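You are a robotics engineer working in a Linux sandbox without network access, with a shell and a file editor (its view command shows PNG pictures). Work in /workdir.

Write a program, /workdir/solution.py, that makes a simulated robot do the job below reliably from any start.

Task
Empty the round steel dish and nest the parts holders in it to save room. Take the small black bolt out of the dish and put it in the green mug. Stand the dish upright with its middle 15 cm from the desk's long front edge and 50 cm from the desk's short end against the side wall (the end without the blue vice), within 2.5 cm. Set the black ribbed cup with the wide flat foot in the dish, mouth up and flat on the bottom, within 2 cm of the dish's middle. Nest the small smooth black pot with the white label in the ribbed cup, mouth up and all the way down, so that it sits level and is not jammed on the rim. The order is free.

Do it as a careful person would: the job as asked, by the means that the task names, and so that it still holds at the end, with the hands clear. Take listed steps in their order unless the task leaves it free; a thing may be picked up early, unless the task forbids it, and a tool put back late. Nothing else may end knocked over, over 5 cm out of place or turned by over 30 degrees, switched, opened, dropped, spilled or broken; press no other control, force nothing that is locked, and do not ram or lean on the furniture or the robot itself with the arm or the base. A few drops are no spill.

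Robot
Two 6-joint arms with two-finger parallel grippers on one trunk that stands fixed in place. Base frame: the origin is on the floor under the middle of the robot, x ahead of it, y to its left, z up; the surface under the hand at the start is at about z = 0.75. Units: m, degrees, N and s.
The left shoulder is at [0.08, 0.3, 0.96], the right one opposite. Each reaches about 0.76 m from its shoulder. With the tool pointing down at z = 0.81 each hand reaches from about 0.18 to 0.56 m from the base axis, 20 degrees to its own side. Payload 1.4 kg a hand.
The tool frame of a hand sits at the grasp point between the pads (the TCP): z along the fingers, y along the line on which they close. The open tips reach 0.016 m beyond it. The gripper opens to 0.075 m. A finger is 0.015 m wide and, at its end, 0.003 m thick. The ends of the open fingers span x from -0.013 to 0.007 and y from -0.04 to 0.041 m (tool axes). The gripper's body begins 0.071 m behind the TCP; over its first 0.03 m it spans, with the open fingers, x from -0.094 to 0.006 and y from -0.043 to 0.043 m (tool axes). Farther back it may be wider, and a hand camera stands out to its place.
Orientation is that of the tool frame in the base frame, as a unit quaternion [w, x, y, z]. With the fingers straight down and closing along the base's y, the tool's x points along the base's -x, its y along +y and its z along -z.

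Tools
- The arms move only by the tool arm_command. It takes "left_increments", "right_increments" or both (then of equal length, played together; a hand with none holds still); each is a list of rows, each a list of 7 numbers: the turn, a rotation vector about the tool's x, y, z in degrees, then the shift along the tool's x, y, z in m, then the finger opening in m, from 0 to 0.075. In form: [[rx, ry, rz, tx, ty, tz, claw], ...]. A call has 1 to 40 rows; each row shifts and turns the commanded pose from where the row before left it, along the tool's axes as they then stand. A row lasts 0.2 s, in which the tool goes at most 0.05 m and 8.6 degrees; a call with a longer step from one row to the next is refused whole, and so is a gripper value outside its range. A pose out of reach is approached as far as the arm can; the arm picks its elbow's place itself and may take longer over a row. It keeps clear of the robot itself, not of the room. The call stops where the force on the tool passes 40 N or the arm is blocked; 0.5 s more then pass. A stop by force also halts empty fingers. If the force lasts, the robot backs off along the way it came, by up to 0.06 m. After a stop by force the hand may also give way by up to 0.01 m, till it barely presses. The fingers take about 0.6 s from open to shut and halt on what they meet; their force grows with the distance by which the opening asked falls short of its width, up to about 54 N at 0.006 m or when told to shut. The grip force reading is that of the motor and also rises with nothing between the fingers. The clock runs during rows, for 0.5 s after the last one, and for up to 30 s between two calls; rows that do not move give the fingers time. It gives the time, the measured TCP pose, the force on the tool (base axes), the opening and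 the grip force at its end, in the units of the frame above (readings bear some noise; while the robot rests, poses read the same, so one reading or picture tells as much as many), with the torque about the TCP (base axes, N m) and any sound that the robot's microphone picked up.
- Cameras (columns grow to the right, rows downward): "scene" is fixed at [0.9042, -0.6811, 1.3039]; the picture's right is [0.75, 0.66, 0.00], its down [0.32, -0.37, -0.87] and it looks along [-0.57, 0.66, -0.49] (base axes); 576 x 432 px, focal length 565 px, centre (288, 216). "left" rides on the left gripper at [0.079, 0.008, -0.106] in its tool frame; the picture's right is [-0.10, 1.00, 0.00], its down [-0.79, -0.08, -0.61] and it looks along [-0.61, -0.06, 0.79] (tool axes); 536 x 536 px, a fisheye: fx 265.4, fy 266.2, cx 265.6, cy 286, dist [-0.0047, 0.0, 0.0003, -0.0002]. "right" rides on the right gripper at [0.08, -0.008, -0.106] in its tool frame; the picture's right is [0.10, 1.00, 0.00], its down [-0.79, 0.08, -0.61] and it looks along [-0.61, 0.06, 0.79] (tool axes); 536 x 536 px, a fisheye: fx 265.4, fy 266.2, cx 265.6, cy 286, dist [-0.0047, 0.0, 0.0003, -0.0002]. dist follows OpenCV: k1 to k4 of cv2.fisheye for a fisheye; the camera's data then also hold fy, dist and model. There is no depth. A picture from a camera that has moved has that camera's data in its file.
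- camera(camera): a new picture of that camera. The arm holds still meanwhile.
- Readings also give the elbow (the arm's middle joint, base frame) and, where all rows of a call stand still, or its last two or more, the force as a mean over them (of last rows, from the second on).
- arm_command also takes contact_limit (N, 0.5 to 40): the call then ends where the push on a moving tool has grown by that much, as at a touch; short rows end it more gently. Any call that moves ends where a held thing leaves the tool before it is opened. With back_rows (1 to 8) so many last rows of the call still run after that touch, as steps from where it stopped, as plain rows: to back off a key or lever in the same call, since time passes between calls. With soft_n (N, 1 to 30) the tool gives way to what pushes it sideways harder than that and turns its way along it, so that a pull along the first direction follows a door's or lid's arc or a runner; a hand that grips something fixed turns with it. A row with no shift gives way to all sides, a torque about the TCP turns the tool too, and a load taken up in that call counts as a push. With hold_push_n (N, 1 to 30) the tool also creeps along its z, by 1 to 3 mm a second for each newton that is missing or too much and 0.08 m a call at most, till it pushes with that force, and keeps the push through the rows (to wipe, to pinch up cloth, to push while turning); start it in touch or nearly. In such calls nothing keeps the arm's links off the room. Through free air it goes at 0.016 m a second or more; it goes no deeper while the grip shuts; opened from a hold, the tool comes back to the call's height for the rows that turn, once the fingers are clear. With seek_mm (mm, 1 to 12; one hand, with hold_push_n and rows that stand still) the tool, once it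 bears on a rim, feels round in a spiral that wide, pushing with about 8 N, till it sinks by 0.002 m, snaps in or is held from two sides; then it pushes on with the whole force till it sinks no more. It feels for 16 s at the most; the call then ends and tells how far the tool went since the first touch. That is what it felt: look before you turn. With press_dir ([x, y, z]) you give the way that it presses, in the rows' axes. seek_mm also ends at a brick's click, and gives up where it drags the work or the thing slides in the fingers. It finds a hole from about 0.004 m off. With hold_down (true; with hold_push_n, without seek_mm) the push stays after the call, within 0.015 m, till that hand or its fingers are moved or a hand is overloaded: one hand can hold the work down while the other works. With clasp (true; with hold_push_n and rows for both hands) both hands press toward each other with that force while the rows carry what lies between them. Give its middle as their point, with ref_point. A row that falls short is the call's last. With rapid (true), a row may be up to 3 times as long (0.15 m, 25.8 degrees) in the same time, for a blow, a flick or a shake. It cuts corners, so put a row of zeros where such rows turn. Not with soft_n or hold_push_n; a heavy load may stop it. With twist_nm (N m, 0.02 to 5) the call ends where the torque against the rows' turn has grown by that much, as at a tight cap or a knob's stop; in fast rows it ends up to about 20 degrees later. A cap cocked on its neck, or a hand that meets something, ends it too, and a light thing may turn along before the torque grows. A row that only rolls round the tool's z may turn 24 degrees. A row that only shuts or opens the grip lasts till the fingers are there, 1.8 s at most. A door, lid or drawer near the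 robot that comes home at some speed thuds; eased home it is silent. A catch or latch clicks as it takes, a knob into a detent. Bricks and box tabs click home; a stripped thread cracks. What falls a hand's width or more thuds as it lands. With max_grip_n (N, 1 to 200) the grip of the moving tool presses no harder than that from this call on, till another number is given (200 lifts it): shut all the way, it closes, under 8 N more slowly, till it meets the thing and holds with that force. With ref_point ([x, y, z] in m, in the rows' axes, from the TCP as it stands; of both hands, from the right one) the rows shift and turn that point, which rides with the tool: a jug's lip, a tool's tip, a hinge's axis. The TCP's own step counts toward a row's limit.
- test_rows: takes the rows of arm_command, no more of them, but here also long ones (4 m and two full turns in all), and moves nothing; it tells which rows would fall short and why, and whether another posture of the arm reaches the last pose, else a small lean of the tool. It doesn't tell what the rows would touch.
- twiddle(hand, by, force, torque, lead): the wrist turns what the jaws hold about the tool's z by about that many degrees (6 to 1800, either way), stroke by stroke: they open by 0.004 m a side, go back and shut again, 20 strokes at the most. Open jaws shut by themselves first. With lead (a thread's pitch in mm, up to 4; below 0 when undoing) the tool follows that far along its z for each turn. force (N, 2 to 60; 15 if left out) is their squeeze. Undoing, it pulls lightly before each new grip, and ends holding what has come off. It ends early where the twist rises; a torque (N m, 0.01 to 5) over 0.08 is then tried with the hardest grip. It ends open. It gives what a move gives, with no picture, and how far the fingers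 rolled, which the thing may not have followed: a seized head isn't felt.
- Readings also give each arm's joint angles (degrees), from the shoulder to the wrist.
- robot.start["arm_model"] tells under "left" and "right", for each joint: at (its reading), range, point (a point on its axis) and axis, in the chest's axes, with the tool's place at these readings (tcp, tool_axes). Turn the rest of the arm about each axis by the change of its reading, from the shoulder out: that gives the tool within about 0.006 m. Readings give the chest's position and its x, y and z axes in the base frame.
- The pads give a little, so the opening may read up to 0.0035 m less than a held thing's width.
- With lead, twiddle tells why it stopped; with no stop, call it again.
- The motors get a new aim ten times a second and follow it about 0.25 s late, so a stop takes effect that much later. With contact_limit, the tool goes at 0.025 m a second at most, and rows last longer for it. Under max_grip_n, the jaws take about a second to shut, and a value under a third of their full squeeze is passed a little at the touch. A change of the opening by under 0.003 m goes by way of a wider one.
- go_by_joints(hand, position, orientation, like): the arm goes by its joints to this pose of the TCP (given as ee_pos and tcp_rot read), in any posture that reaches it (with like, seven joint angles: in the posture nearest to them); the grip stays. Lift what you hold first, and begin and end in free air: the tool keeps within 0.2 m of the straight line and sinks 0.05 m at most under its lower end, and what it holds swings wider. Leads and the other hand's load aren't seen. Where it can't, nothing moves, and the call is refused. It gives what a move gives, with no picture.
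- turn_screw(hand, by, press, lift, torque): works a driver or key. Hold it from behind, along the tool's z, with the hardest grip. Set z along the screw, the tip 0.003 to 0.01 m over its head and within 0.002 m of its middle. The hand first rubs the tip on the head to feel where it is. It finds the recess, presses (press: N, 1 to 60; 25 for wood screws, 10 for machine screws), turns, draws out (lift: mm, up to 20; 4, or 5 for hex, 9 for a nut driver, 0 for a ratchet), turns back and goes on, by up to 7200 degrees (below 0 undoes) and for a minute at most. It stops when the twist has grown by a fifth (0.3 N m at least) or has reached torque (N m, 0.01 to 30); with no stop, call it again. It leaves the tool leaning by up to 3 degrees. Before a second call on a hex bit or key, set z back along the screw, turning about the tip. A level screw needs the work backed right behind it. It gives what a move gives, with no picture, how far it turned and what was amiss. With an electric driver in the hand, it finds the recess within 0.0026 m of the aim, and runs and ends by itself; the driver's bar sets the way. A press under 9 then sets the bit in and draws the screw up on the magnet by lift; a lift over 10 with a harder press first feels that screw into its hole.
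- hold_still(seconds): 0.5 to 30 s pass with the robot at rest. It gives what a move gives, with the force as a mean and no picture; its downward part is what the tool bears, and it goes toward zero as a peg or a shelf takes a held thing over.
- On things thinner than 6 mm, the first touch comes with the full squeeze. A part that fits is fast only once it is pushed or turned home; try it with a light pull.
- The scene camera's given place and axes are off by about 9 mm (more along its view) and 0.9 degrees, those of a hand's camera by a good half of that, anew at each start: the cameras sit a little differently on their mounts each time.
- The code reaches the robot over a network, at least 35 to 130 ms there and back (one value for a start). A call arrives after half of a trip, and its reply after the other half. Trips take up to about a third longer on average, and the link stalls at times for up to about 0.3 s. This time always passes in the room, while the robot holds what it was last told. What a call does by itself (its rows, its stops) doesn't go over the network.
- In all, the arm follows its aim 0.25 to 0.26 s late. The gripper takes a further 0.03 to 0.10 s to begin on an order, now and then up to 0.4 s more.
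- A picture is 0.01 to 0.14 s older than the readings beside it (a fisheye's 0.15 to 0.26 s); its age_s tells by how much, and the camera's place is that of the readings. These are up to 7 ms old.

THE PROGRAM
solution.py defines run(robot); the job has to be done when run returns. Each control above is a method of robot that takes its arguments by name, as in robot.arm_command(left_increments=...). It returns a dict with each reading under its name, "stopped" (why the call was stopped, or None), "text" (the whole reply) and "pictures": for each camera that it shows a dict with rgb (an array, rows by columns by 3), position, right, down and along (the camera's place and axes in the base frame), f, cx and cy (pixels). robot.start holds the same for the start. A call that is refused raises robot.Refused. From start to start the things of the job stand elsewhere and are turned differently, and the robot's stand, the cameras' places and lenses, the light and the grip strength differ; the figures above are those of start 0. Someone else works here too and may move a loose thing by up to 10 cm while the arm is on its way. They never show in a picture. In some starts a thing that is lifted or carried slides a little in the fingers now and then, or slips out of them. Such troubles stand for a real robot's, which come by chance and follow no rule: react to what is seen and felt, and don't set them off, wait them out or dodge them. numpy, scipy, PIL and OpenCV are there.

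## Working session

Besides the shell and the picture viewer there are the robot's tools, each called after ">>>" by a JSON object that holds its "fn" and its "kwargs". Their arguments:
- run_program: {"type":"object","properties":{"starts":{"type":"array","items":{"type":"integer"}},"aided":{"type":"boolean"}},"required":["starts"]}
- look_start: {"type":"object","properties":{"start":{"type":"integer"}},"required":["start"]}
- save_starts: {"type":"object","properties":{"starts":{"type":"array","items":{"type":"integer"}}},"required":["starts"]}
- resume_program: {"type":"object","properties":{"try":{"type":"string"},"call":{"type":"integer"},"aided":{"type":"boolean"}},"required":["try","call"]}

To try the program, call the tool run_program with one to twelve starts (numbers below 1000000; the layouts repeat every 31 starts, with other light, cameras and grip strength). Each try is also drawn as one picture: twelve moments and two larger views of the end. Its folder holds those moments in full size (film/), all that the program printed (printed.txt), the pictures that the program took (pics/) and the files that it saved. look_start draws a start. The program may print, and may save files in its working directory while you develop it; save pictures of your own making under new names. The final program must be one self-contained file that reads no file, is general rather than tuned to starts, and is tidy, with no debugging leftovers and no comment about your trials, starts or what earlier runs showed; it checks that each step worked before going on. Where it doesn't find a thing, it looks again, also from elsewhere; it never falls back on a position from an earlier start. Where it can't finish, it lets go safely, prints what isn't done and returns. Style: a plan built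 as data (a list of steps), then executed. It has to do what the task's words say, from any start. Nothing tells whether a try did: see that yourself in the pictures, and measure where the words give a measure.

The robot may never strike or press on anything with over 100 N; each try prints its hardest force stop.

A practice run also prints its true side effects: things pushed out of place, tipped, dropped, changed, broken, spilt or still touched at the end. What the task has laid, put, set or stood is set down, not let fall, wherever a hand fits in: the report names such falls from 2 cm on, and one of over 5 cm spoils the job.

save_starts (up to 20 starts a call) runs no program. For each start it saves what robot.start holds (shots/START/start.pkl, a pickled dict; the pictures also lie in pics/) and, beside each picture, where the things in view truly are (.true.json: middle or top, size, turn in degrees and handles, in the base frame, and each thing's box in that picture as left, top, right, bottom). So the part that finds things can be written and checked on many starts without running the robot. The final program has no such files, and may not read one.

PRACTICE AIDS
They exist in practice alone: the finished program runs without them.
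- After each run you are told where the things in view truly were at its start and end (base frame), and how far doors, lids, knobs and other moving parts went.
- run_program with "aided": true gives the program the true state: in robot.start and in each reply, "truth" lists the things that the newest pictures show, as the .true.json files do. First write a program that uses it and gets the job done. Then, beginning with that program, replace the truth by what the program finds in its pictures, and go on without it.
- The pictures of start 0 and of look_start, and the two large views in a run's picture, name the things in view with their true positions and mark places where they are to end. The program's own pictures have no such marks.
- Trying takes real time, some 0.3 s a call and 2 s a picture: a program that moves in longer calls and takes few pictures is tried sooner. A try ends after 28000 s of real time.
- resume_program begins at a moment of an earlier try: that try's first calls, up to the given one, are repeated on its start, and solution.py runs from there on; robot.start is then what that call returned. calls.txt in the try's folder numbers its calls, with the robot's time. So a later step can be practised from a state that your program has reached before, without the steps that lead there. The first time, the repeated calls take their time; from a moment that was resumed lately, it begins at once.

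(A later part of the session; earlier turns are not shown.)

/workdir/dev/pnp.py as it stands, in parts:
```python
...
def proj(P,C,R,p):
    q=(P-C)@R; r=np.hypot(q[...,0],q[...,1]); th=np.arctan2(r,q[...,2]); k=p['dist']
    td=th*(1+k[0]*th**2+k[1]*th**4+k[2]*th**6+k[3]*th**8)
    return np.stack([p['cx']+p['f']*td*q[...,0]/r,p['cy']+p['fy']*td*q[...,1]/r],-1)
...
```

View /workdir/dev/m2.png

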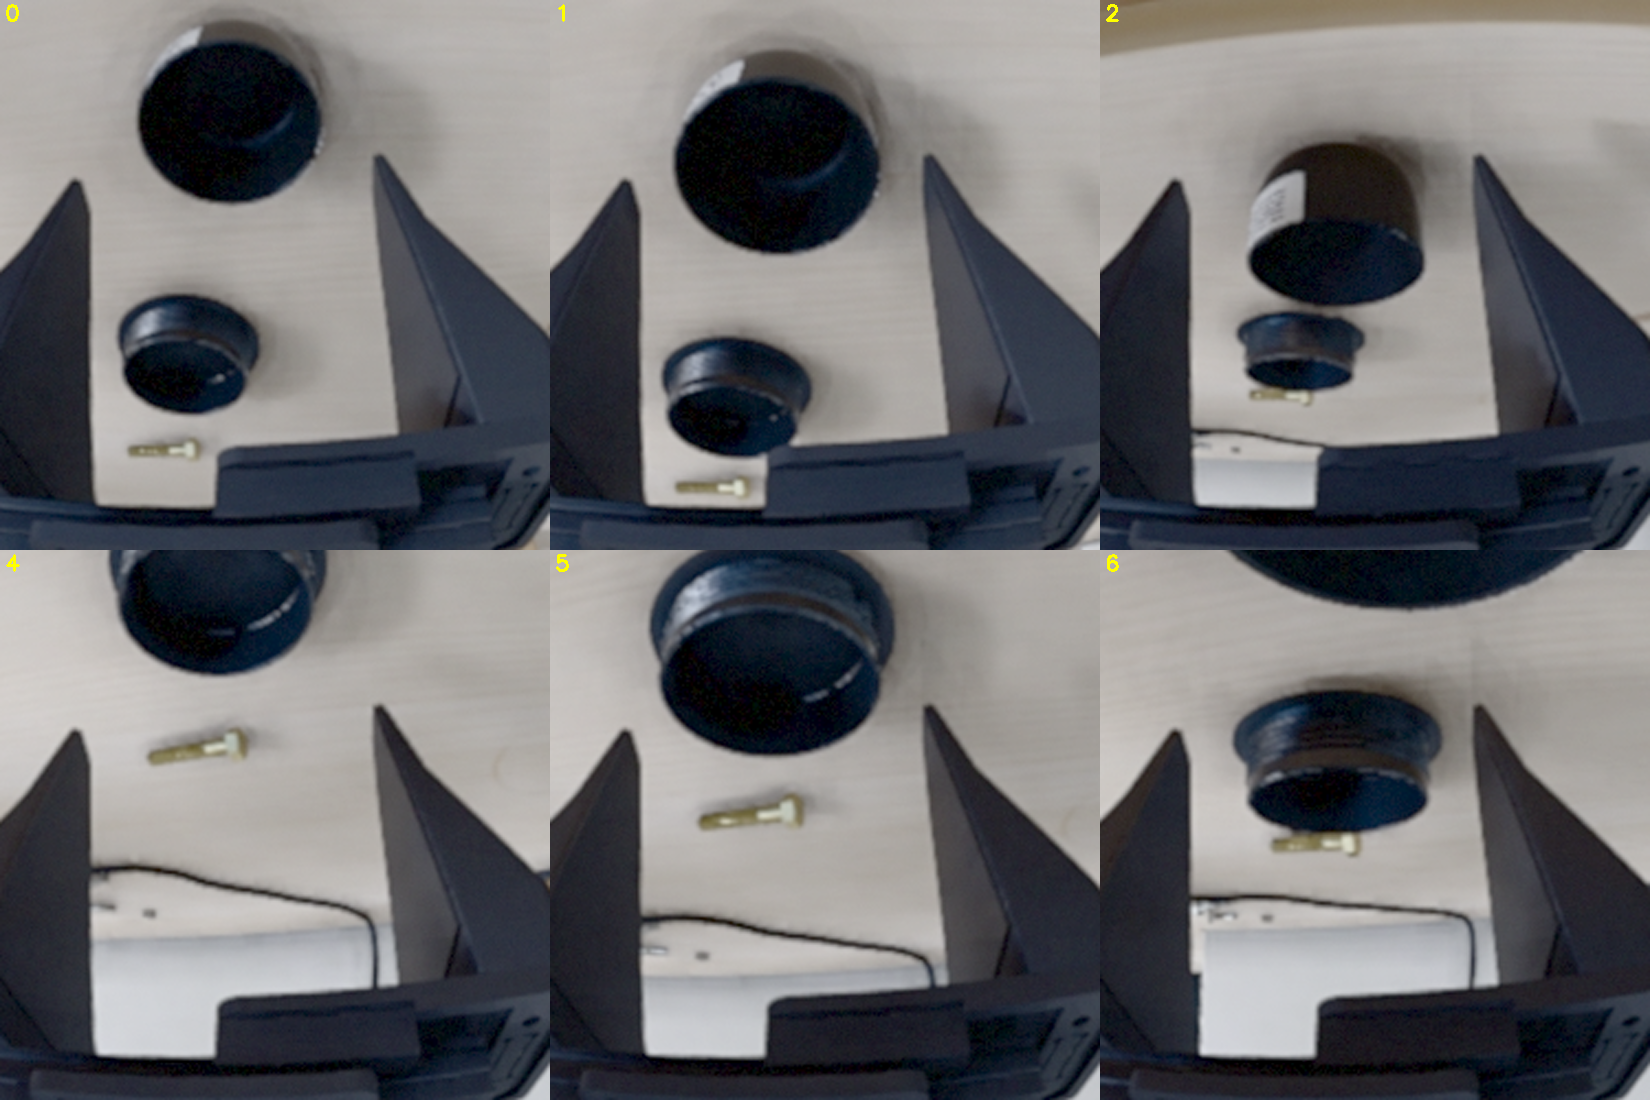

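View /workdir/dev/m1.png

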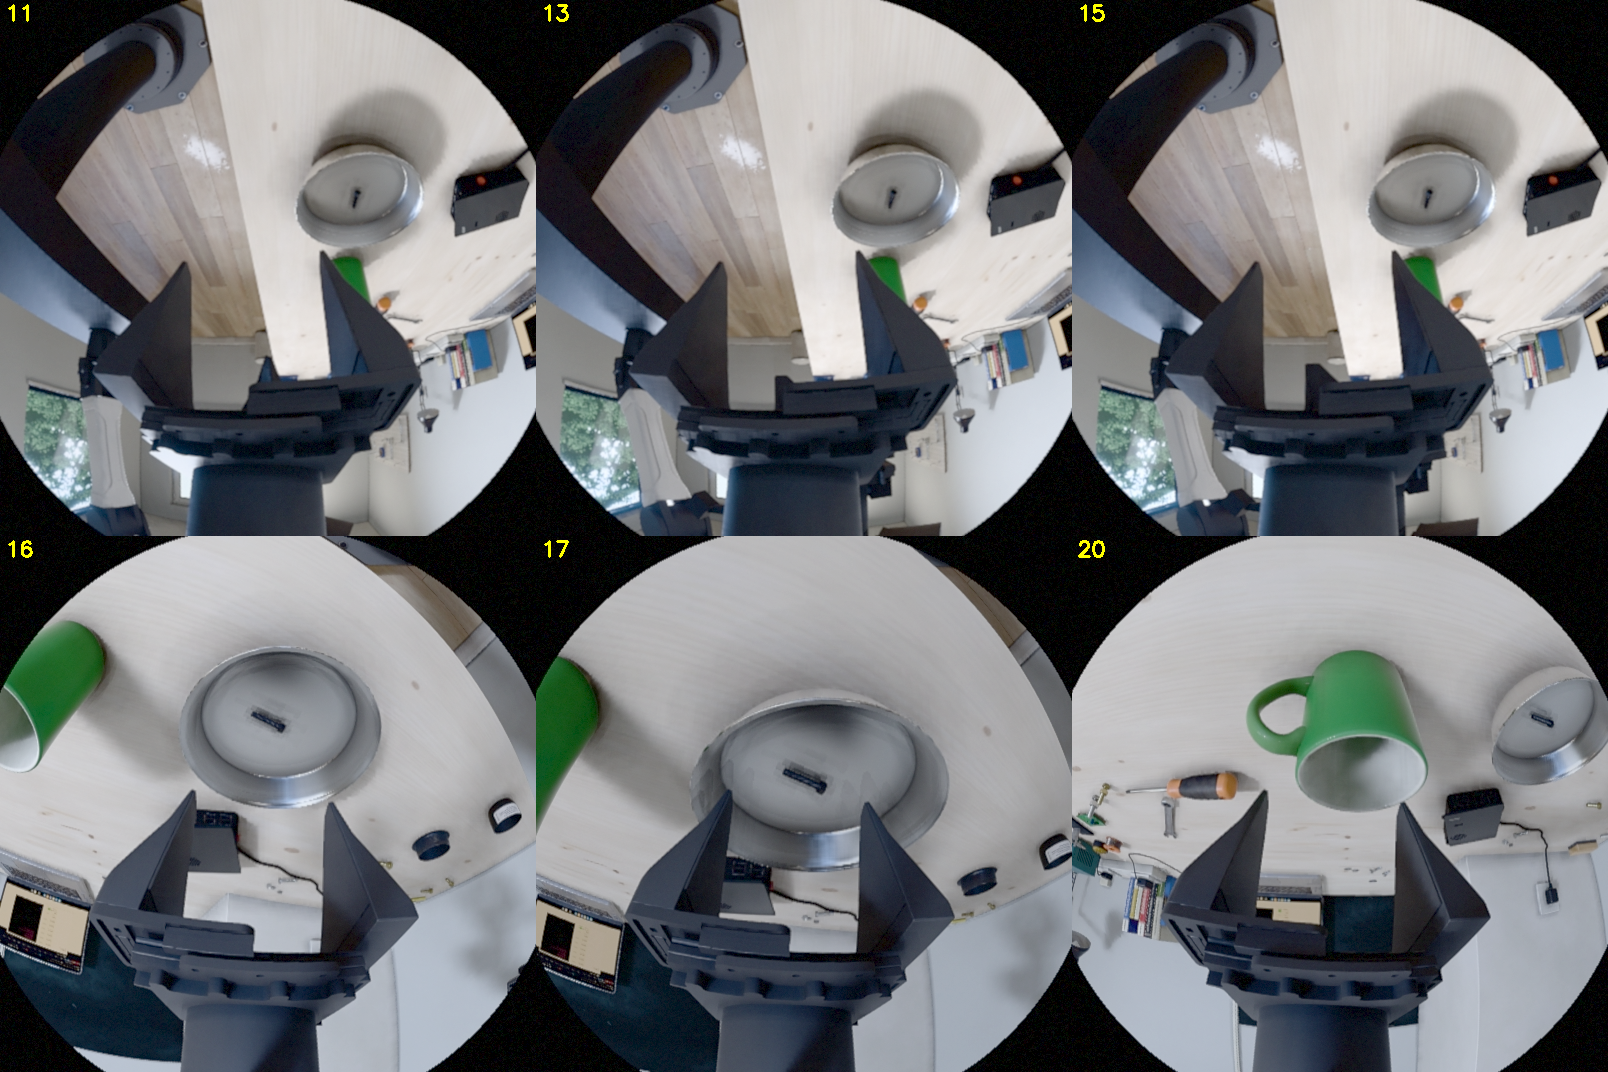

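```bash
cd /workdir; python3 - <<'E'
import pickle,cv2,numpy as np
from scipy.spatial.transform import Rotation as Ro
out=[]
for s in (4,14,26,33):
    d=pickle.load(open(f'shots/{s}/start.pkl','rb'));p=d['pictures']['scene']
    q=d['right_tcp_rot'];R=Ro.from_quat(q[1:]+q[:1]).as_matrix();t=np.array(d['right_ee_pos'])
    # resample on the plane y=-0.04 (tool), x -0.14..0.12, z -0.26..0.04 at 3 px/mm
    X,Z=np.meshgrid(np.arange(0.12,-0.14,-1/3000),np.arange(-0.20,0.04,1/3000))
    P=t+np.dstack([X,0*X-0.04,Z])@R.T; c=(P-p['position'])@np.stack([p['right'],p['down'],p['along']],1)
    im=cv2.remap(p['rgb'][:,:,::-1].copy(),(p['cx']+p['f']*c[...,0]/c[...,2]).astype('f4'),(p['cy']+p['f']*c[...,1]/c[...,2]).astype('f4'),cv2.INTER_CUBIC)
    im=(255*(im/255.)**.55).astype('u1')
    for x in range(0,im.shape[1],60): cv2.line(im,(x,0),(x,2000),(0,255,255) if x==360 else (0,120,120),1)
    for y in range(0,im.shape[0],60): cv2.line(im,(0,y),(2000,y),(0,255,255) if y==600 else (0,120,120),1)
    out.append(im)
cv2.imwrite('dev/m1.png',np.vstack([np.hstack(out[:2]),np.hstack(out[2:])]))
E
```

```text
(no output)
```

View /workdir/dev/m1.png

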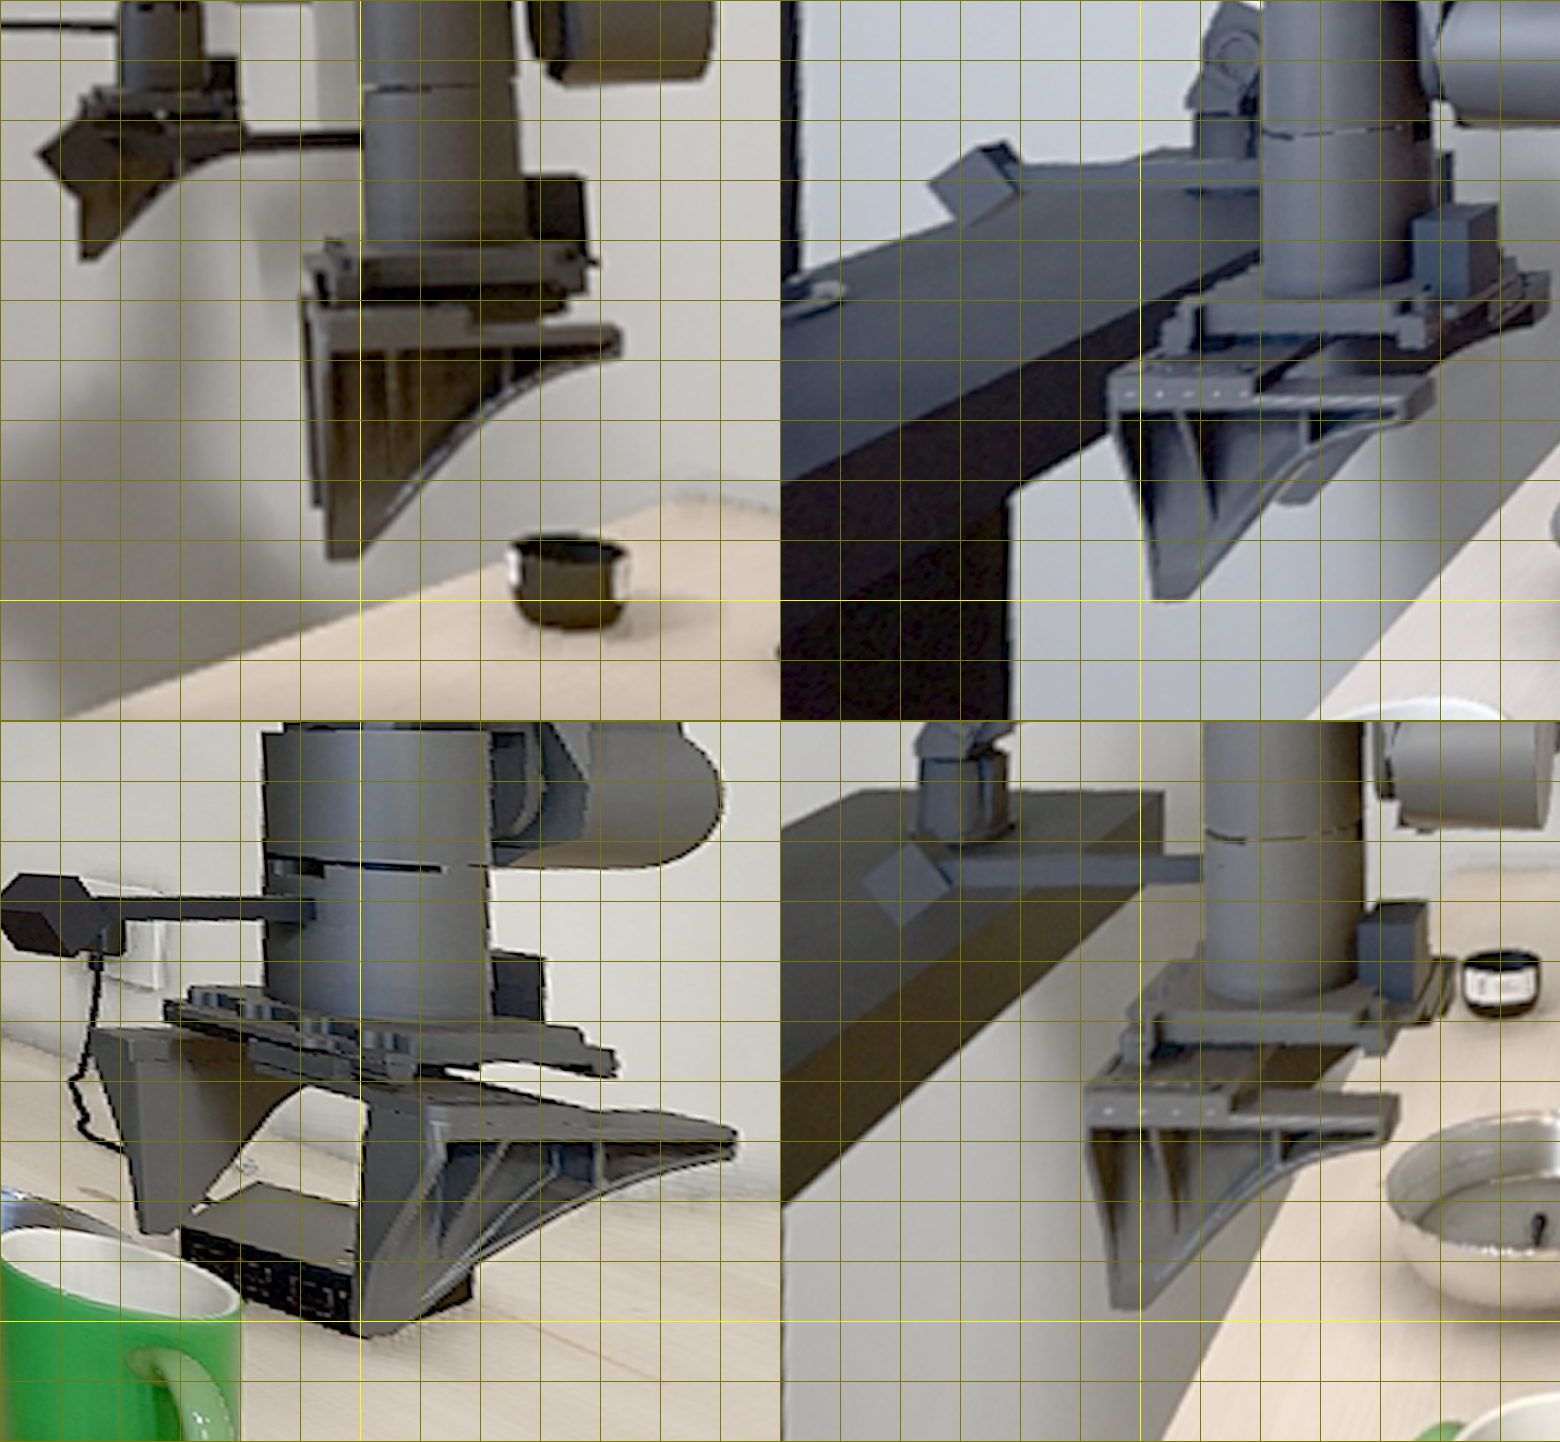

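```bash
cd /workdir; cat > dev/tips.py <<'E'
import sys,pickle,numpy as np,cv2
sys.path.insert(0,'dev')
from pnp import proj
from scipy.spatial.transform import Rotation as Ro
from scipy.optimize import least_squares
np.set_printoptions(precision=1,suppress=True,linewidth=200)
def tips(g):
    out=[]
    for x0,x1,dx in((150,250,0.25),(290,380,-0.25)):
        c=cv2.resize(g[215:320,x0:x1],None,fx=4,fy=4,interpolation=cv2.INTER_CUBIC)
        lo,hi=np.percentile(c,3),np.percentile(c,75)
        n,lab=cv2.connectedComponents((c<(lo+hi)/2).astype('u1'))
        k=np.bincount(lab[-1][lab[-1]>0]).argmax(); y,x=np.nonzero(lab==k); sc=-y+dx*x; m=sc>sc.max()-2
        out.append([x0+(x[m].mean()+.5)/4-.5,215+(y[m].mean()+.5)/4-.5])
    return np.array(out)
if __name__=='__main__':
  for h in('left','right'):
    A=[];ims=[]
    for s in range(40):
        d=pickle.load(open(f'shots/{s}/start.pkl','rb'));p=d['pictures'][h]
        q=d[h+'_tcp_rot'];Rt=Ro.from_quat(q[1:]+q[:1]).as_matrix();t=np.array(d[h+'_ee_pos'])
        C=Rt.T@(p['position']-t);R=Rt.T@np.stack([p['right'],p['down'],p['along']],1)
        g=p['rgb'].astype('f4').max(2); u=tips(g)
        r=least_squares(lambda x:(proj(np.array([[x[0],x[1]-.0385,x[2]],[x[0],x[1]+.0385,x[2]]]),C,R,p)-u).ravel(),[0,0,0.016])
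        if abs(r.fun).max()<1.5: A.append(np.r_[r.x*1000,r.fun])
    A=np.array(A);print(h,len(A),np.median(A,0),A.mean(0),A.std(0)); 
E
python3 dev/tips.py
```

```text
left 19 [ 6.  -1.3 15.7 -0.  -0.   0.   0. ] [ 5.2 -2.  17.5 -0.  -0.1  0.   0.1] [ 6.7  4.7 10.8  0.   0.5  0.   0.5]
right 25 [ 4.8  0.3 15.  -0.   0.   0.  -0.1] [ 5.2  0.6 17.6 -0.   0.1  0.  -0.1] [ 6.3  4.5 11.3  0.   0.5  0.   0.5]
```

```bash
cd /workdir; cat > dev/vis.py <<'E'
import numpy as np, cv2
from scipy.optimize import least_squares
from scipy.spatial.transform import Rotation

DESK = 0.75
UP = np.array([0.0, 0.0, 1.0])

def turn(vector):
    return Rotation.from_rotvec(vector).as_matrix()

def sample(image, uv):
    uv = uv.astype(np.float32)
    flat = uv.reshape(uv.shape[0], -1, 2)
    out = cv2.remap(image, flat[..., 0], flat[..., 1], cv2.INTER_LINEAR)
    return out.reshape(uv.shape[:-1] + image.shape[2:])

def finger_hulls(opening):
    hulls = []
    for s in (-1, 1):
        y = opening / 2
        levels = [(0.016, -0.007, 0.003), (-0.012, -0.031, 0.012), (-0.040, -0.060, 0.028), (-0.055, -0.094, 0.036), (-0.070, -0.094, 0.036)]
        for a, b in zip(levels, levels[1:]):
            hulls.append(np.array([[x, s * (y + t), z] for z, far, thick in (a, b) for x in (0.007, far) for t in (0, thick)]))
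    hulls.append(np.array([[x, y, z] for x in (0.007, -0.094) for y in (-0.05, 0.05) for z in (-0.056, -0.095)]))
    hulls.append(np.array([[x, y, z] for x in (-0.012, -0.075) for y in (-0.033, 0.033) for z in (-0.09, -0.2)]))
    return hulls

class View:
    def __init__(self, picture, place, axes, hand=None):
        self.picture, self.place, self.axes = picture, place, axes
        self.rgb = picture["rgb"].astype(np.float32)
        self.grey = cv2.GaussianBlur(self.rgb.mean(2), (0, 0), 0.6)
        rows, cols = self.grey.shape
        mask = np.zeros((rows, cols), np.uint8)
        mask[3:-3, 3:-3] = 1
        if hand is not None:
            tcp, tool, opening = hand
            v, u = np.mgrid[:rows, :cols]
            mask[np.hypot(u - picture["cx"], v - picture["cy"]) > 1.07 * picture["f"]] = 0
            for hull in finger_hulls(opening):
                dense = np.vstack([hull * t + b * (1 - t) for b in hull for t in (0, 0.5)])
                outline = cv2.convexHull(self.project(tcp + dense @ tool.T).round().astype(np.int32))
                cv2.fillConvexPoly(mask, outline, 0)
            mask = cv2.erode(mask, np.ones((5, 5), np.uint8))
        self.mask = mask.astype(np.float32)

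    def project(self, points):
        p = self.picture
        q = (points - self.place) @ self.axes
        if p.get("model") != "fisheye":
            return np.array([p["cx"], p["cy"]]) + p["f"] * q[..., :2] / np.maximum(q[..., 2:], 1e-3)
        r = np.hypot(q[..., 0], q[..., 1]) + 1e-12
        angle = np.arctan2(r, q[..., 2])
        a2, k = angle * angle, p["dist"]
        scale = angle * (1 + a2 * (k[0] + a2 * (k[1] + a2 * (k[2] + a2 * k[3])))) / r
        return np.stack([p["cx"] + p["f"] * scale * q[..., 0], p["cy"] + p["fy"] * scale * q[..., 1]], -1)
E
cat > dev/shape.py <<'E'
import sys,pickle; sys.path.insert(0,'dev')
from vis import *
from manh import manh
from tips import tips
np.set_printoptions(precision=1,suppress=True,linewidth=200)
def pose(r,h):
    q=r[h+'_tcp_rot']; return np.array(r[h+'_ee_pos']),Rotation.from_quat(list(q[1:])+[q[0]]).as_matrix()
def calib(logs,h):
    L=[r for c,t,r in logs if c==h and r[h+'_width']>0.07]
    g=np.max([r['pictures'][h]['rgb'].astype('f4').mean(2) for r in L],0); u=tips(g)
    r=L[0];p=r['pictures'][h];t,Rt=pose(r,h); A=Rotation.from_matrix(Rt.T@np.stack([p['right'],p['down'],p['along']],1)).as_matrix()
    v=View(p,None,A)
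    def res(x): v.place=x; return (v.project(np.array([[.006,-.0385,.016],[.006,.0385,.016]]))-u).ravel()
    s=least_squares(res,Rt.T@(p['position']-t)); return s.x,A
def mk(r,h,cal,rot):
    t,Rt=pose(r,h); Rt=rot@Rt
    return View(r['pictures'][h],t+Rt@cal[0],Rt@cal[1],(t,Rt,r[h+'_width']))
def ring(c,r,z,n=72):
    a=np.arange(n)*2*np.pi/n; return np.c_[c[0]+r*np.cos(a),c[1]+r*np.sin(a),c[2]+z+0*a]
def crop(v,c,rings,half,size=400,g=0.55):
    u=v.project(np.array(c)+[0,0,rings[0][1]/2]); k=size/(2*half)
    M=np.array([[k,0,size/2-k*u[0]],[0,k,size/2-k*u[1]]])
    im=cv2.warpAffine((255*(v.rgb[:,:,::-1]/255)**g).astype('u1'),M,(size,size),flags=cv2.INTER_CUBIC)
    m=cv2.warpAffine(v.mask,M,(size,size)); im[m<.5]=im[m<.5]*0.7+np.array([0,0,70])
    for r,z in rings:
        for q in v.project(ring(c,r,z,48))@M[:,:2].T+M[:,2]: cv2.circle(im,(int(round(q[0])),int(round(q[1]))),1,(0,255,0),-1)
    return im
if __name__=='__main__':
    st,log=pickle.load(open('runs/007_start1/log.pkl','rb'))
    cal={h:calib(log,h) for h in('left','right')}; print(cal['left'][0]*1000,cal['right'][0]*1000)
    err={'left':np.radians([0.8,0.6,-1.4]),'right':np.radians([-1.2,2.1,2.1])}
    ims=[]
    for i,c,rings,half in [(i,[.435,.286,.75],[(.0275,.035),(.0275,.01),(.022,0)],80) for i in(0,1,2,8)]+[(i,[.566,.252,.75],[(.031,.024),(.0355,.003)],80) for i in(4,5,6,7)]+[(i,[.51,-.08,.75],[(.074,.042),(.06,.012)],150) for i in(16,17)]+[(i,[.526,-.27,.75],[(.039,.095),(.039,0)],120) for i in(19,20)]:
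        h,_,r=log[i]; t,Rt=pose(r,h); v=mk(r,h,cal[h],turn(Rt@err[h])); ims.append(crop(v,c,rings,half))
    cv2.imwrite('dev/m1.png',np.vstack([np.hstack(ims[i:i+4]) for i in range(0,12,4)]))
E
python3 dev/shape.py
```

```text
[  79.6   15.3 -107.9] [  82.5   -5.5 -106.8]
```

View /workdir/dev/m1.png

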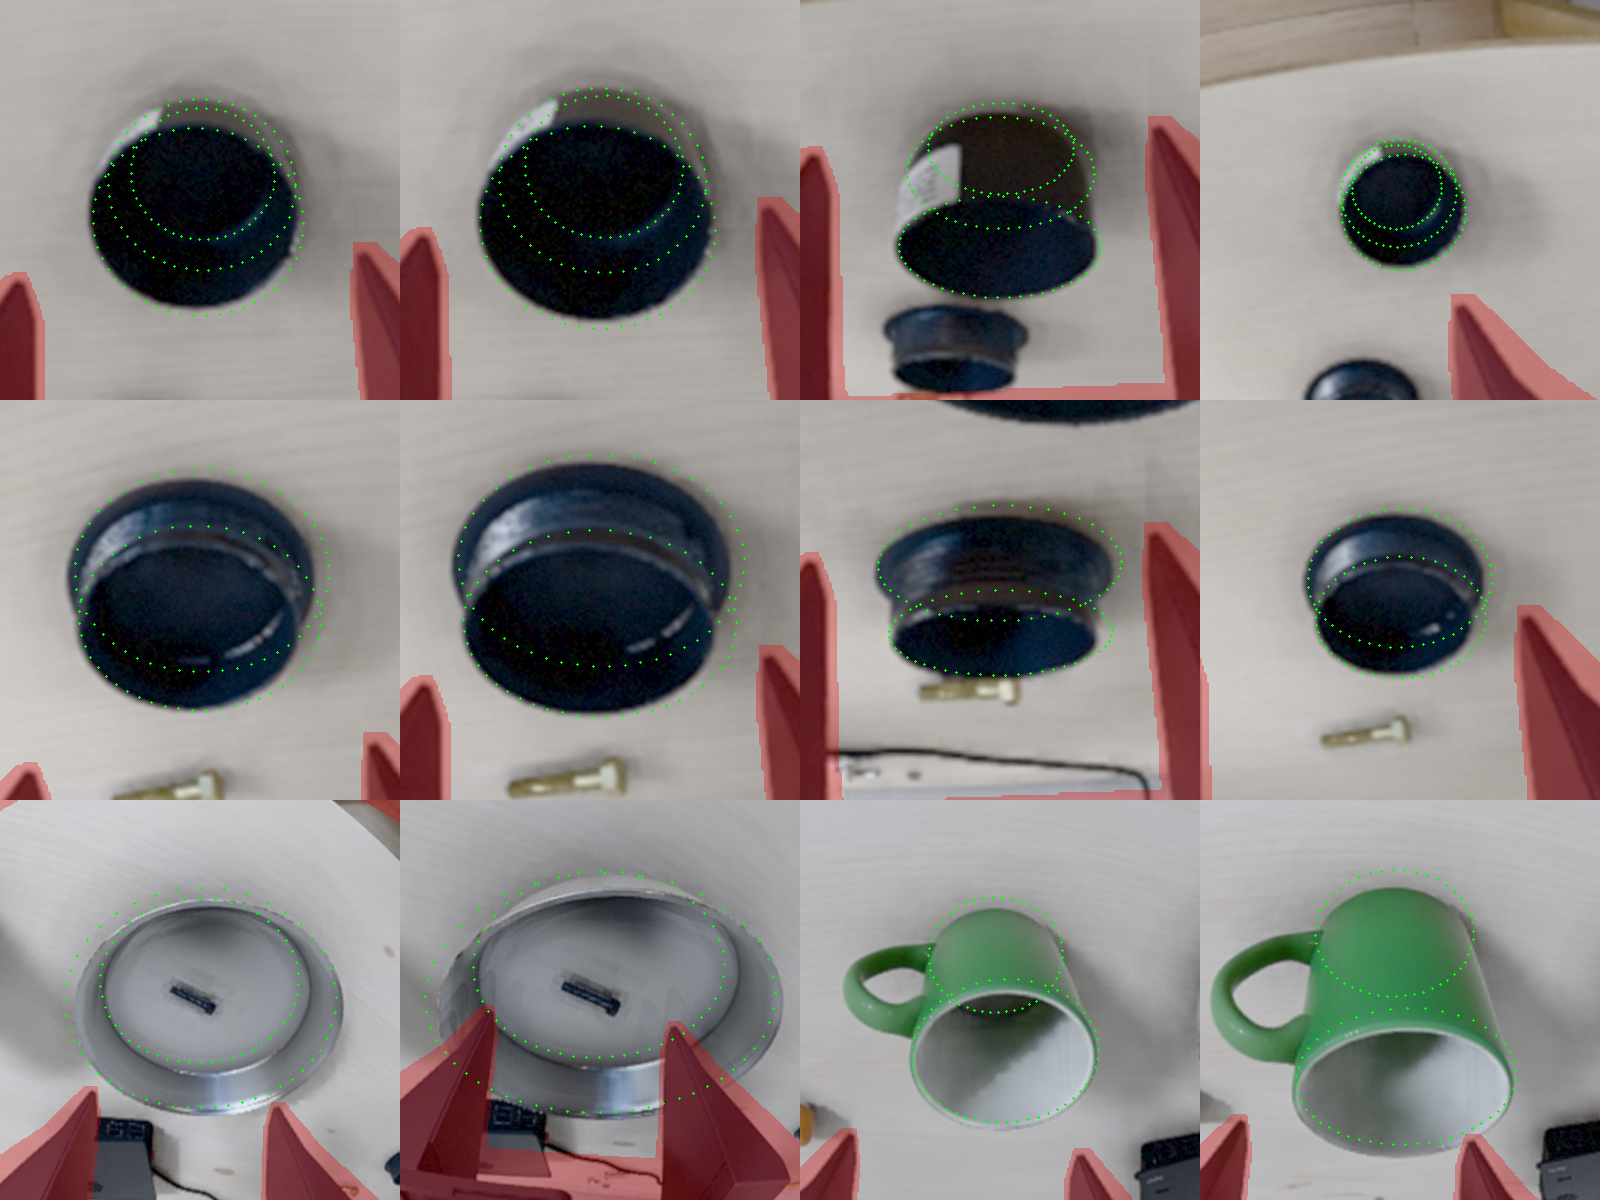

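```bash
cd /workdir; cat >> dev/vis.py <<'E'

def rings_seen(view, rings, foot, axes=np.eye(3), count=72):
    """Points of a round thing's edges (offsets from its foot), their outward normals in the picture, and the ring of each."""
    a = np.arange(count) * 2 * np.pi / count
    radial = np.c_[np.cos(a), np.sin(a), 0 * a]
    eye = (view.place - foot) @ axes
    points, which = [], []
    def radius_at(p, z):
        return np.linalg.norm((eye + (p - eye) * (z - eye[2]) / (p[:, 2:] - eye[2]))[:, :2], axis=1)
    for i, (r, z, rule, _) in enumerate(rings):
        p = radial * r + UP * z
        keep = np.ones(count, bool)
        if rule == "outline":
            for j, other in enumerate(rings):
                if j != i:
                    keep &= radius_at(p, other[1]) > other[0]
        elif rule == "inside":
            keep = radius_at(p, rings[0][1]) < rings[0][0] - 0.003
        points.append(p[keep])
        which += [i] * keep.sum()
    p, which = np.vstack(points), np.array(which, int)
    along = np.cross(UP, p) @ axes.T
    p = p @ axes.T
    uv = view.project(foot + p)
    t = view.project(foot + p + 0.01 * along) - uv
    normal = np.c_[-t[:, 1], t[:, 0]] / np.linalg.norm(t, axis=1, keepdims=True)
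    ok = sample(view.mask, uv) > 0.99
    return p[ok], uv[ok], normal[ok], which[ok]

def edges_near(image, uv, normal, sign, reach):
    steps = np.arange(-reach - 1, reach + 1.01, 0.5)
    line = sample(image, uv[:, None] + steps[:, None] * normal[:, None])
    slope = line[:, 2:] - line[:, :-2]
    slope = np.where(sign[:, None] == 0, abs(slope), sign[:, None] * slope)
    steps = steps[1:-1]
    k = (slope * np.exp(-0.5 * (steps / reach) ** 2))[:, 1:-1].argmax(1) + 1
    a, b, c = (slope[np.arange(len(k)), k + d] for d in (-1, 0, 1))
    shift = steps[k] + 0.25 * np.clip((a - c) / np.minimum(a - 2 * b + c, -1e-6), -2, 2)
    return shift, np.maximum(b, 0)

def fit_round(view, rings, foot, image, floor, reaches=(8, 5, 3, 2, 2), z_sd=0.01):
    start = foot = np.array(foot, float)
    for reach in reaches:
        p, uv, normal, which = rings_seen(view, rings, foot)
        shift, strength = edges_near(image, uv, normal, np.array([rings[i][3] for i in which]), reach)
        weight = strength ** 2 / (strength ** 2 + floor ** 2)
        jac = np.stack([((view.project(foot + p + 1e-4 * e) - uv) * normal).sum(1) / 1e-4 for e in np.eye(3)], 1)
        step = np.zeros(3)
        for scale in (reach, reach / 2, reach / 4, reach / 4):
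            w = weight / (1 + ((shift - jac @ step) / scale) ** 2) ** 2 / 4
            prior = np.diag([1e2, 1e2, z_sd ** -2])
            step = np.linalg.solve(jac.T * w @ jac + prior, jac.T * w @ shift + prior @ (start - foot))
        foot = foot + step
    left = shift - jac @ step
    return foot, (p, uv + shift[:, None] * normal, normal, which, weight, left)
E
cat > dev/shape2.py <<'E'
from shape import *
st,log=pickle.load(open('runs/007_start1/log.pkl','rb'))
st,log6=pickle.load(open('runs/006_start1/log.pkl','rb')); log=log+log6
cal={h:calib(log,h) for h in('left','right')}
err={'left':np.radians([0.8,0.6,-1.4]),'right':np.radians([-1.2,2.1,2.1])}
def lg(v): return np.log(v.grey+25)
def gr(v): return cv2.GaussianBlur((v.rgb[...,1]-(v.rgb[...,0]+v.rgb[...,2])/2)/(v.rgb.mean(2)+10),(0,0),.7)
S={'pot':([[.027,.035,'whole',1],[.026,.009,'outline',1],[.021,.002,'outline',1]],[.435,.286,.75],[0,1,2,3,7,8,33,34,35,40,44],lg,.1),
   'cup':([[.0297,.024,'outline',1],[.0352,.002,'outline',1]],[.566,.252,.75],[0,1,3,4,5,6,7,8,33,34,35,40,42,43],lg,.1),
   'dish':([[.074,.042,'whole',0],[.06,.012,'inside',0]],[.51,-.08,.75],[9,16,17,18,24,25,26,28,37,38],lg,.03),
   'mug':([[.039,.095,'whole',1],[.037,.002,'outline',-1]],[.526,-.27,.75],[19,20,21,22,23,24,28,30],gr,.04)}
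for name,(rings,c,idx,f,fl) in S.items():
    V=[]
    for i in idx:
        h,_,r=log[i]; t,Rt=pose(r,h); V.append(mk(r,h,cal[h],turn(Rt@err[h])))
    F=[np.array(c) for v in V]
    for it in range(3):
        O=[fit_round(v,rings,x,f(v),fl) for v,x in zip(V,F)]; F=[o[0] for o in O]; n=len(rings)
        def res(x):
            o=[]
            for k,(v,(ft,(p,uv,nr,wh,w,l))) in enumerate(zip(V,O)):
                d=p.copy(); d[:,:2]*=1+(x[wh]/np.hypot(p[:,0],p[:,1]))[:,None]; d[:,2]+=x[n+wh]
                o.append((((v.project(ft+x[2*n+1+3*k:][:3]+d)-uv)*nr).sum(1)+x[2*n])*np.sqrt(w))
                o.append((ft+x[2*n+1+3*k:][:3]-c)/0.003)
            return np.r_[np.concatenate(o),x[n]*1e5,x[n+1:2*n]*1e3,x[:n]*300,x[2*n]*3]
        s=least_squares(res,np.zeros(2*n+1+3*len(V)),loss='soft_l1',f_scale=.5,x_scale='jac')
        for j in range(n): rings[j][0]+=s.x[j]; rings[j][1]+=s.x[n+j]
    print(name,[(round(r[0]*1000,1),round(r[1]*1000,1)) for r in rings],'bias px',round(s.x[2*n],2))
    for i,v,x in zip(idx,V,F):
        ft,(p,uv,nr,wh,w,l)=fit_round(v,rings,x,f(v),fl)
        print('  ',i,log[i][0][0],'d %.2f'%np.linalg.norm(v.place-ft),(ft-c)*1000,len(p),'%.2f %.2f'%(np.median(abs(l)),(w*(abs(l)<.7)).mean()))
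E
cd /workdir; PYTHONPATH=dev python3 dev/shape2.py
```

```text
Traceback (most recent call last):
  File "/workdir/dev/shape2.py", line 1, in <module>
    from shape import *
  File "/workdir/dev/shape.py", line 2, in <module>
    from vis import *
  File "/workdir/dev/vis.py", line 1, in <module>
    import numpy as np, cv2
ModuleNotFoundError: No module named 'cv2'
```

```bash
cd /workdir; python3 dev/shape2.py
```

```text
pot [(np.float64(27.4), np.float64(35.0)), (np.float64(24.3), np.float64(5.0)), (np.float64(22.5), np.float64(2.9))] bias px -0.83
   0 l d 0.21 [-0.  -1.6 -4.1] 100 0.38 0.61
   1 l d 0.19 [-0.3 -0.9 -3.1] 103 0.25 0.65
   2 l d 0.20 [ 2.6 -1.2 -1.2] 130 0.20 0.59
   3 l d 0.19 [ 2.3 -1.4 -1.8] 109 0.27 0.59
   7 l d 0.20 [ 1.9 -2.8 -1.2] 72 0.23 0.85
   8 l d 0.34 [ 2.3  0.1 -8.3] 101 0.31 0.73
   33 l d 0.35 [  2.3  -0.2 -10.2] 104 0.23 0.76
   34 l d 0.34 [ -0.8  -0.5 -10.7] 92 0.22 0.73
   35 l d 0.41 [  3.1   0.6 -14.4] 102 0.30 0.76
   40 l d 0.30 [ 2.8 -2.5 -5.9] 95 0.30 0.70
   44 l d 0.35 [ 6.9  1.4 -8. ] 110 0.34 0.70
cup [(np.float64(28.1), np.float64(24.0)), (np.float64(34.6), np.float64(4.0))] bias px -0.3
   0 l d 0.29 [-0.9 -1.4 -3.8] 59 0.10 0.90
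   1 l d 0.27 [-0.7 -0.8 -3.6] 36 0.09 0.94
   3 l d 0.28 [ 2.1 -1.1 -1.5] 98 0.13 0.91
   4 l d 0.19 [ 0.9 -3.2  0.7] 84 0.15 0.92
   5 l d 0.17 [ 0.1 -2.6  0.6] 87 0.18 0.93
   6 l d 0.19 [-0.6 -1.6  1.8] 109 0.26 0.74
   7 l d 0.26 [ 1.2 -2.5 -1.1] 86 0.10 0.95
   8 l d 0.40 [ 3.9 -0.3 -7.8] 84 0.15 0.94
   33 l d 0.42 [ 3.9 -0.7 -9.4] 85 0.14 0.96
   34 l d 0.40 [ 0.1 -1.4 -9.5] 82 0.13 0.92
   35 l d 0.47 [  5.1  -0.2 -13.1] 82 0.13 0.96
   40 l d 0.35 [ 3.2 -3.7 -3.2] 56 0.07 0.96
   42 l d 0.32 [ 2.  -1.6 -0.3] 80 0.15 0.95
   43 l d 0.35 [ 0.8 -0.9 -3.5] 58 0.12 0.92
dish [(np.float64(72.7), np.float64(42.0)), (np.float64(60.8), np.float64(13.0))] bias px 0.67
   9 l d 0.32 [-1.2 -2.   8.6] 117 0.60 0.50
   16 r d 0.22 [0.9 5.6 5.3] 135 0.27 0.72
   17 r d 0.18 [0. 5. 4.] 100 0.37 0.72
   18 r d 0.27 [-0.5  7.9  7.6] 130 0.32 0.65
   24 r d 0.38 [-2.1  3.1  2.3] 116 0.36 0.66
   25 r d 0.31 [-1.8 10.   6.3] 121 0.30 0.72
   26 r d 0.23 [-0.6 10.4  6.7] 144 0.31 0.73
   28 r d 0.34 [-2.4 -0.5  3.6] 97 0.24 0.77
   37 l d 0.36 [-2.2 -2.2  6.9] 93 0.65 0.48
   38 l d 0.28 [ 0.2 -4.4  7.2] 116 0.63 0.48
mug [(np.float64(36.9), np.float64(95.0)), (np.float64(35.7), np.float64(7.6))] bias px 0.43
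   19 r d 0.26 [-0.1 -1.3  4.5] 123 0.25 0.46
   20 r d 0.22 [ 0.4 -1.6  5.7] 141 0.43 0.38
   21 r d 0.38 [-3.8 -2.7 -2.3] 144 0.67 0.39
   22 r d 0.36 [-4.4 -2.4 -0.7] 122 0.45 0.43
   23 r d 0.43 [-2.3 -3.2 -6.5] 127 0.64 0.44
   24 r d 0.38 [-1.3  5.2 -2.3] 125 0.37 0.54
   28 r d 0.32 [-2.   3.5  0.1] 99 0.36 0.54
   30 r d 0.33 [-0.4  3.9 -2.2] 127 0.91 0.27
```

```bash
cd /workdir; for pw in 1.0 1.6; do sed "s|^def lg.*|def lg(v): return (cv2.GaussianBlur((v.rgb.mean(2)/128)**$pw,(0,0),.6))|" dev/shape2.py | sed 's/np.float64//; s/round(r\[0\]\*1000,1),round(r\[1\]\*1000,1)/float(round(r[0]*1000,1)),float(round(r[1]*1000,1))/' > dev/shape3.py; python3 dev/shape3.py | grep -v '^  ' ; done; python3 dev/shape3.py | head -27 | tail -26 | awk 'NR%2==0'
python3 - <<'E'
import sys,pickle; sys.path.insert(0,'dev')
from vis import *
ims=[]
for s in (0,4,10,26,29,19):
    p=pickle.load(open(f'shots/{s}/start.pkl','rb'))['pictures']['scene']; v=View(p,p['position'],np.stack([p['right'],p['down'],p['along']],1))
    im=(255*(p['rgb'][:,:,::-1]/255)**.6).astype('u1').copy()
    B=np.array([[x,y,z] for x in(-.1,.13) for y in(-.42,.42) for z in(.81,.86)]); u=v.project(B).astype(int)
    for i in range(8):
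        for k in(1,2,4):
            if not i&k: cv2.line(im,u[i],u[i|k],(0,255,0),1)
    ims.append(im)
cv2.imwrite('dev/m1.png',np.vstack([np.hstack(ims[:3]),np.hstack(ims[3:])]))
E
```

```text
pot [(27.4, 35.0), (24.2, 5.5), (21.9, 2.8)] bias px -0.06
cup [(28.5, 24.0), (34.8, 3.7)] bias px 0.16
dish [(72.6, 42.0), (60.1, 13.5)] bias px 0.92
mug [(36.9, 95.0), (35.7, 7.6)] bias px 0.43
pot [(27.6, 35.0), (24.4, 5.7), (22.0, 2.6)] bias px 0.22
cup [(28.6, 24.0), (34.7, 3.7)] bias px 0.61
dish [(72.7, 42.0), (59.7, 14.2)] bias px 0.85
mug [(36.9, 95.0), (35.7, 7.6)] bias px 0.43
   1 l d 0.18 [-1.8 -0.7 -0.3] 102 0.23 0.50
   3 l d 0.18 [ 0.3 -1.2  1. ] 108 0.32 0.52
   8 l d 0.33 [-2.  -0.6  3.1] 100 0.32 0.59
   34 l d 0.33 [-4.   0.6  2.5] 90 0.36 0.58
   40 l d 0.29 [ 0.5 -4.6  3.2] 95 0.29 0.63
cup [(28.6, 24.0), (34.7, 3.7)] bias px 0.61
   1 l d 0.27 [-6.1  0.5  0.7] 36 0.12 0.71
   4 l d 0.19 [-0.5 -2.9  2.8] 84 0.16 0.78
   6 l d 0.19 [-2.7 -1.3  3.3] 109 0.39 0.52
   8 l d 0.38 [-6.7  0.5  5.7] 84 0.09 0.82
   34 l d 0.38 [-8.   1.1  3.5] 82 0.10 0.80
   40 l d 0.33 [-3.9 -4.3  7.2] 57 0.10 0.90
   43 l d 0.34 [-5.8 -1.7  5.9] 59 0.09 0.81
```

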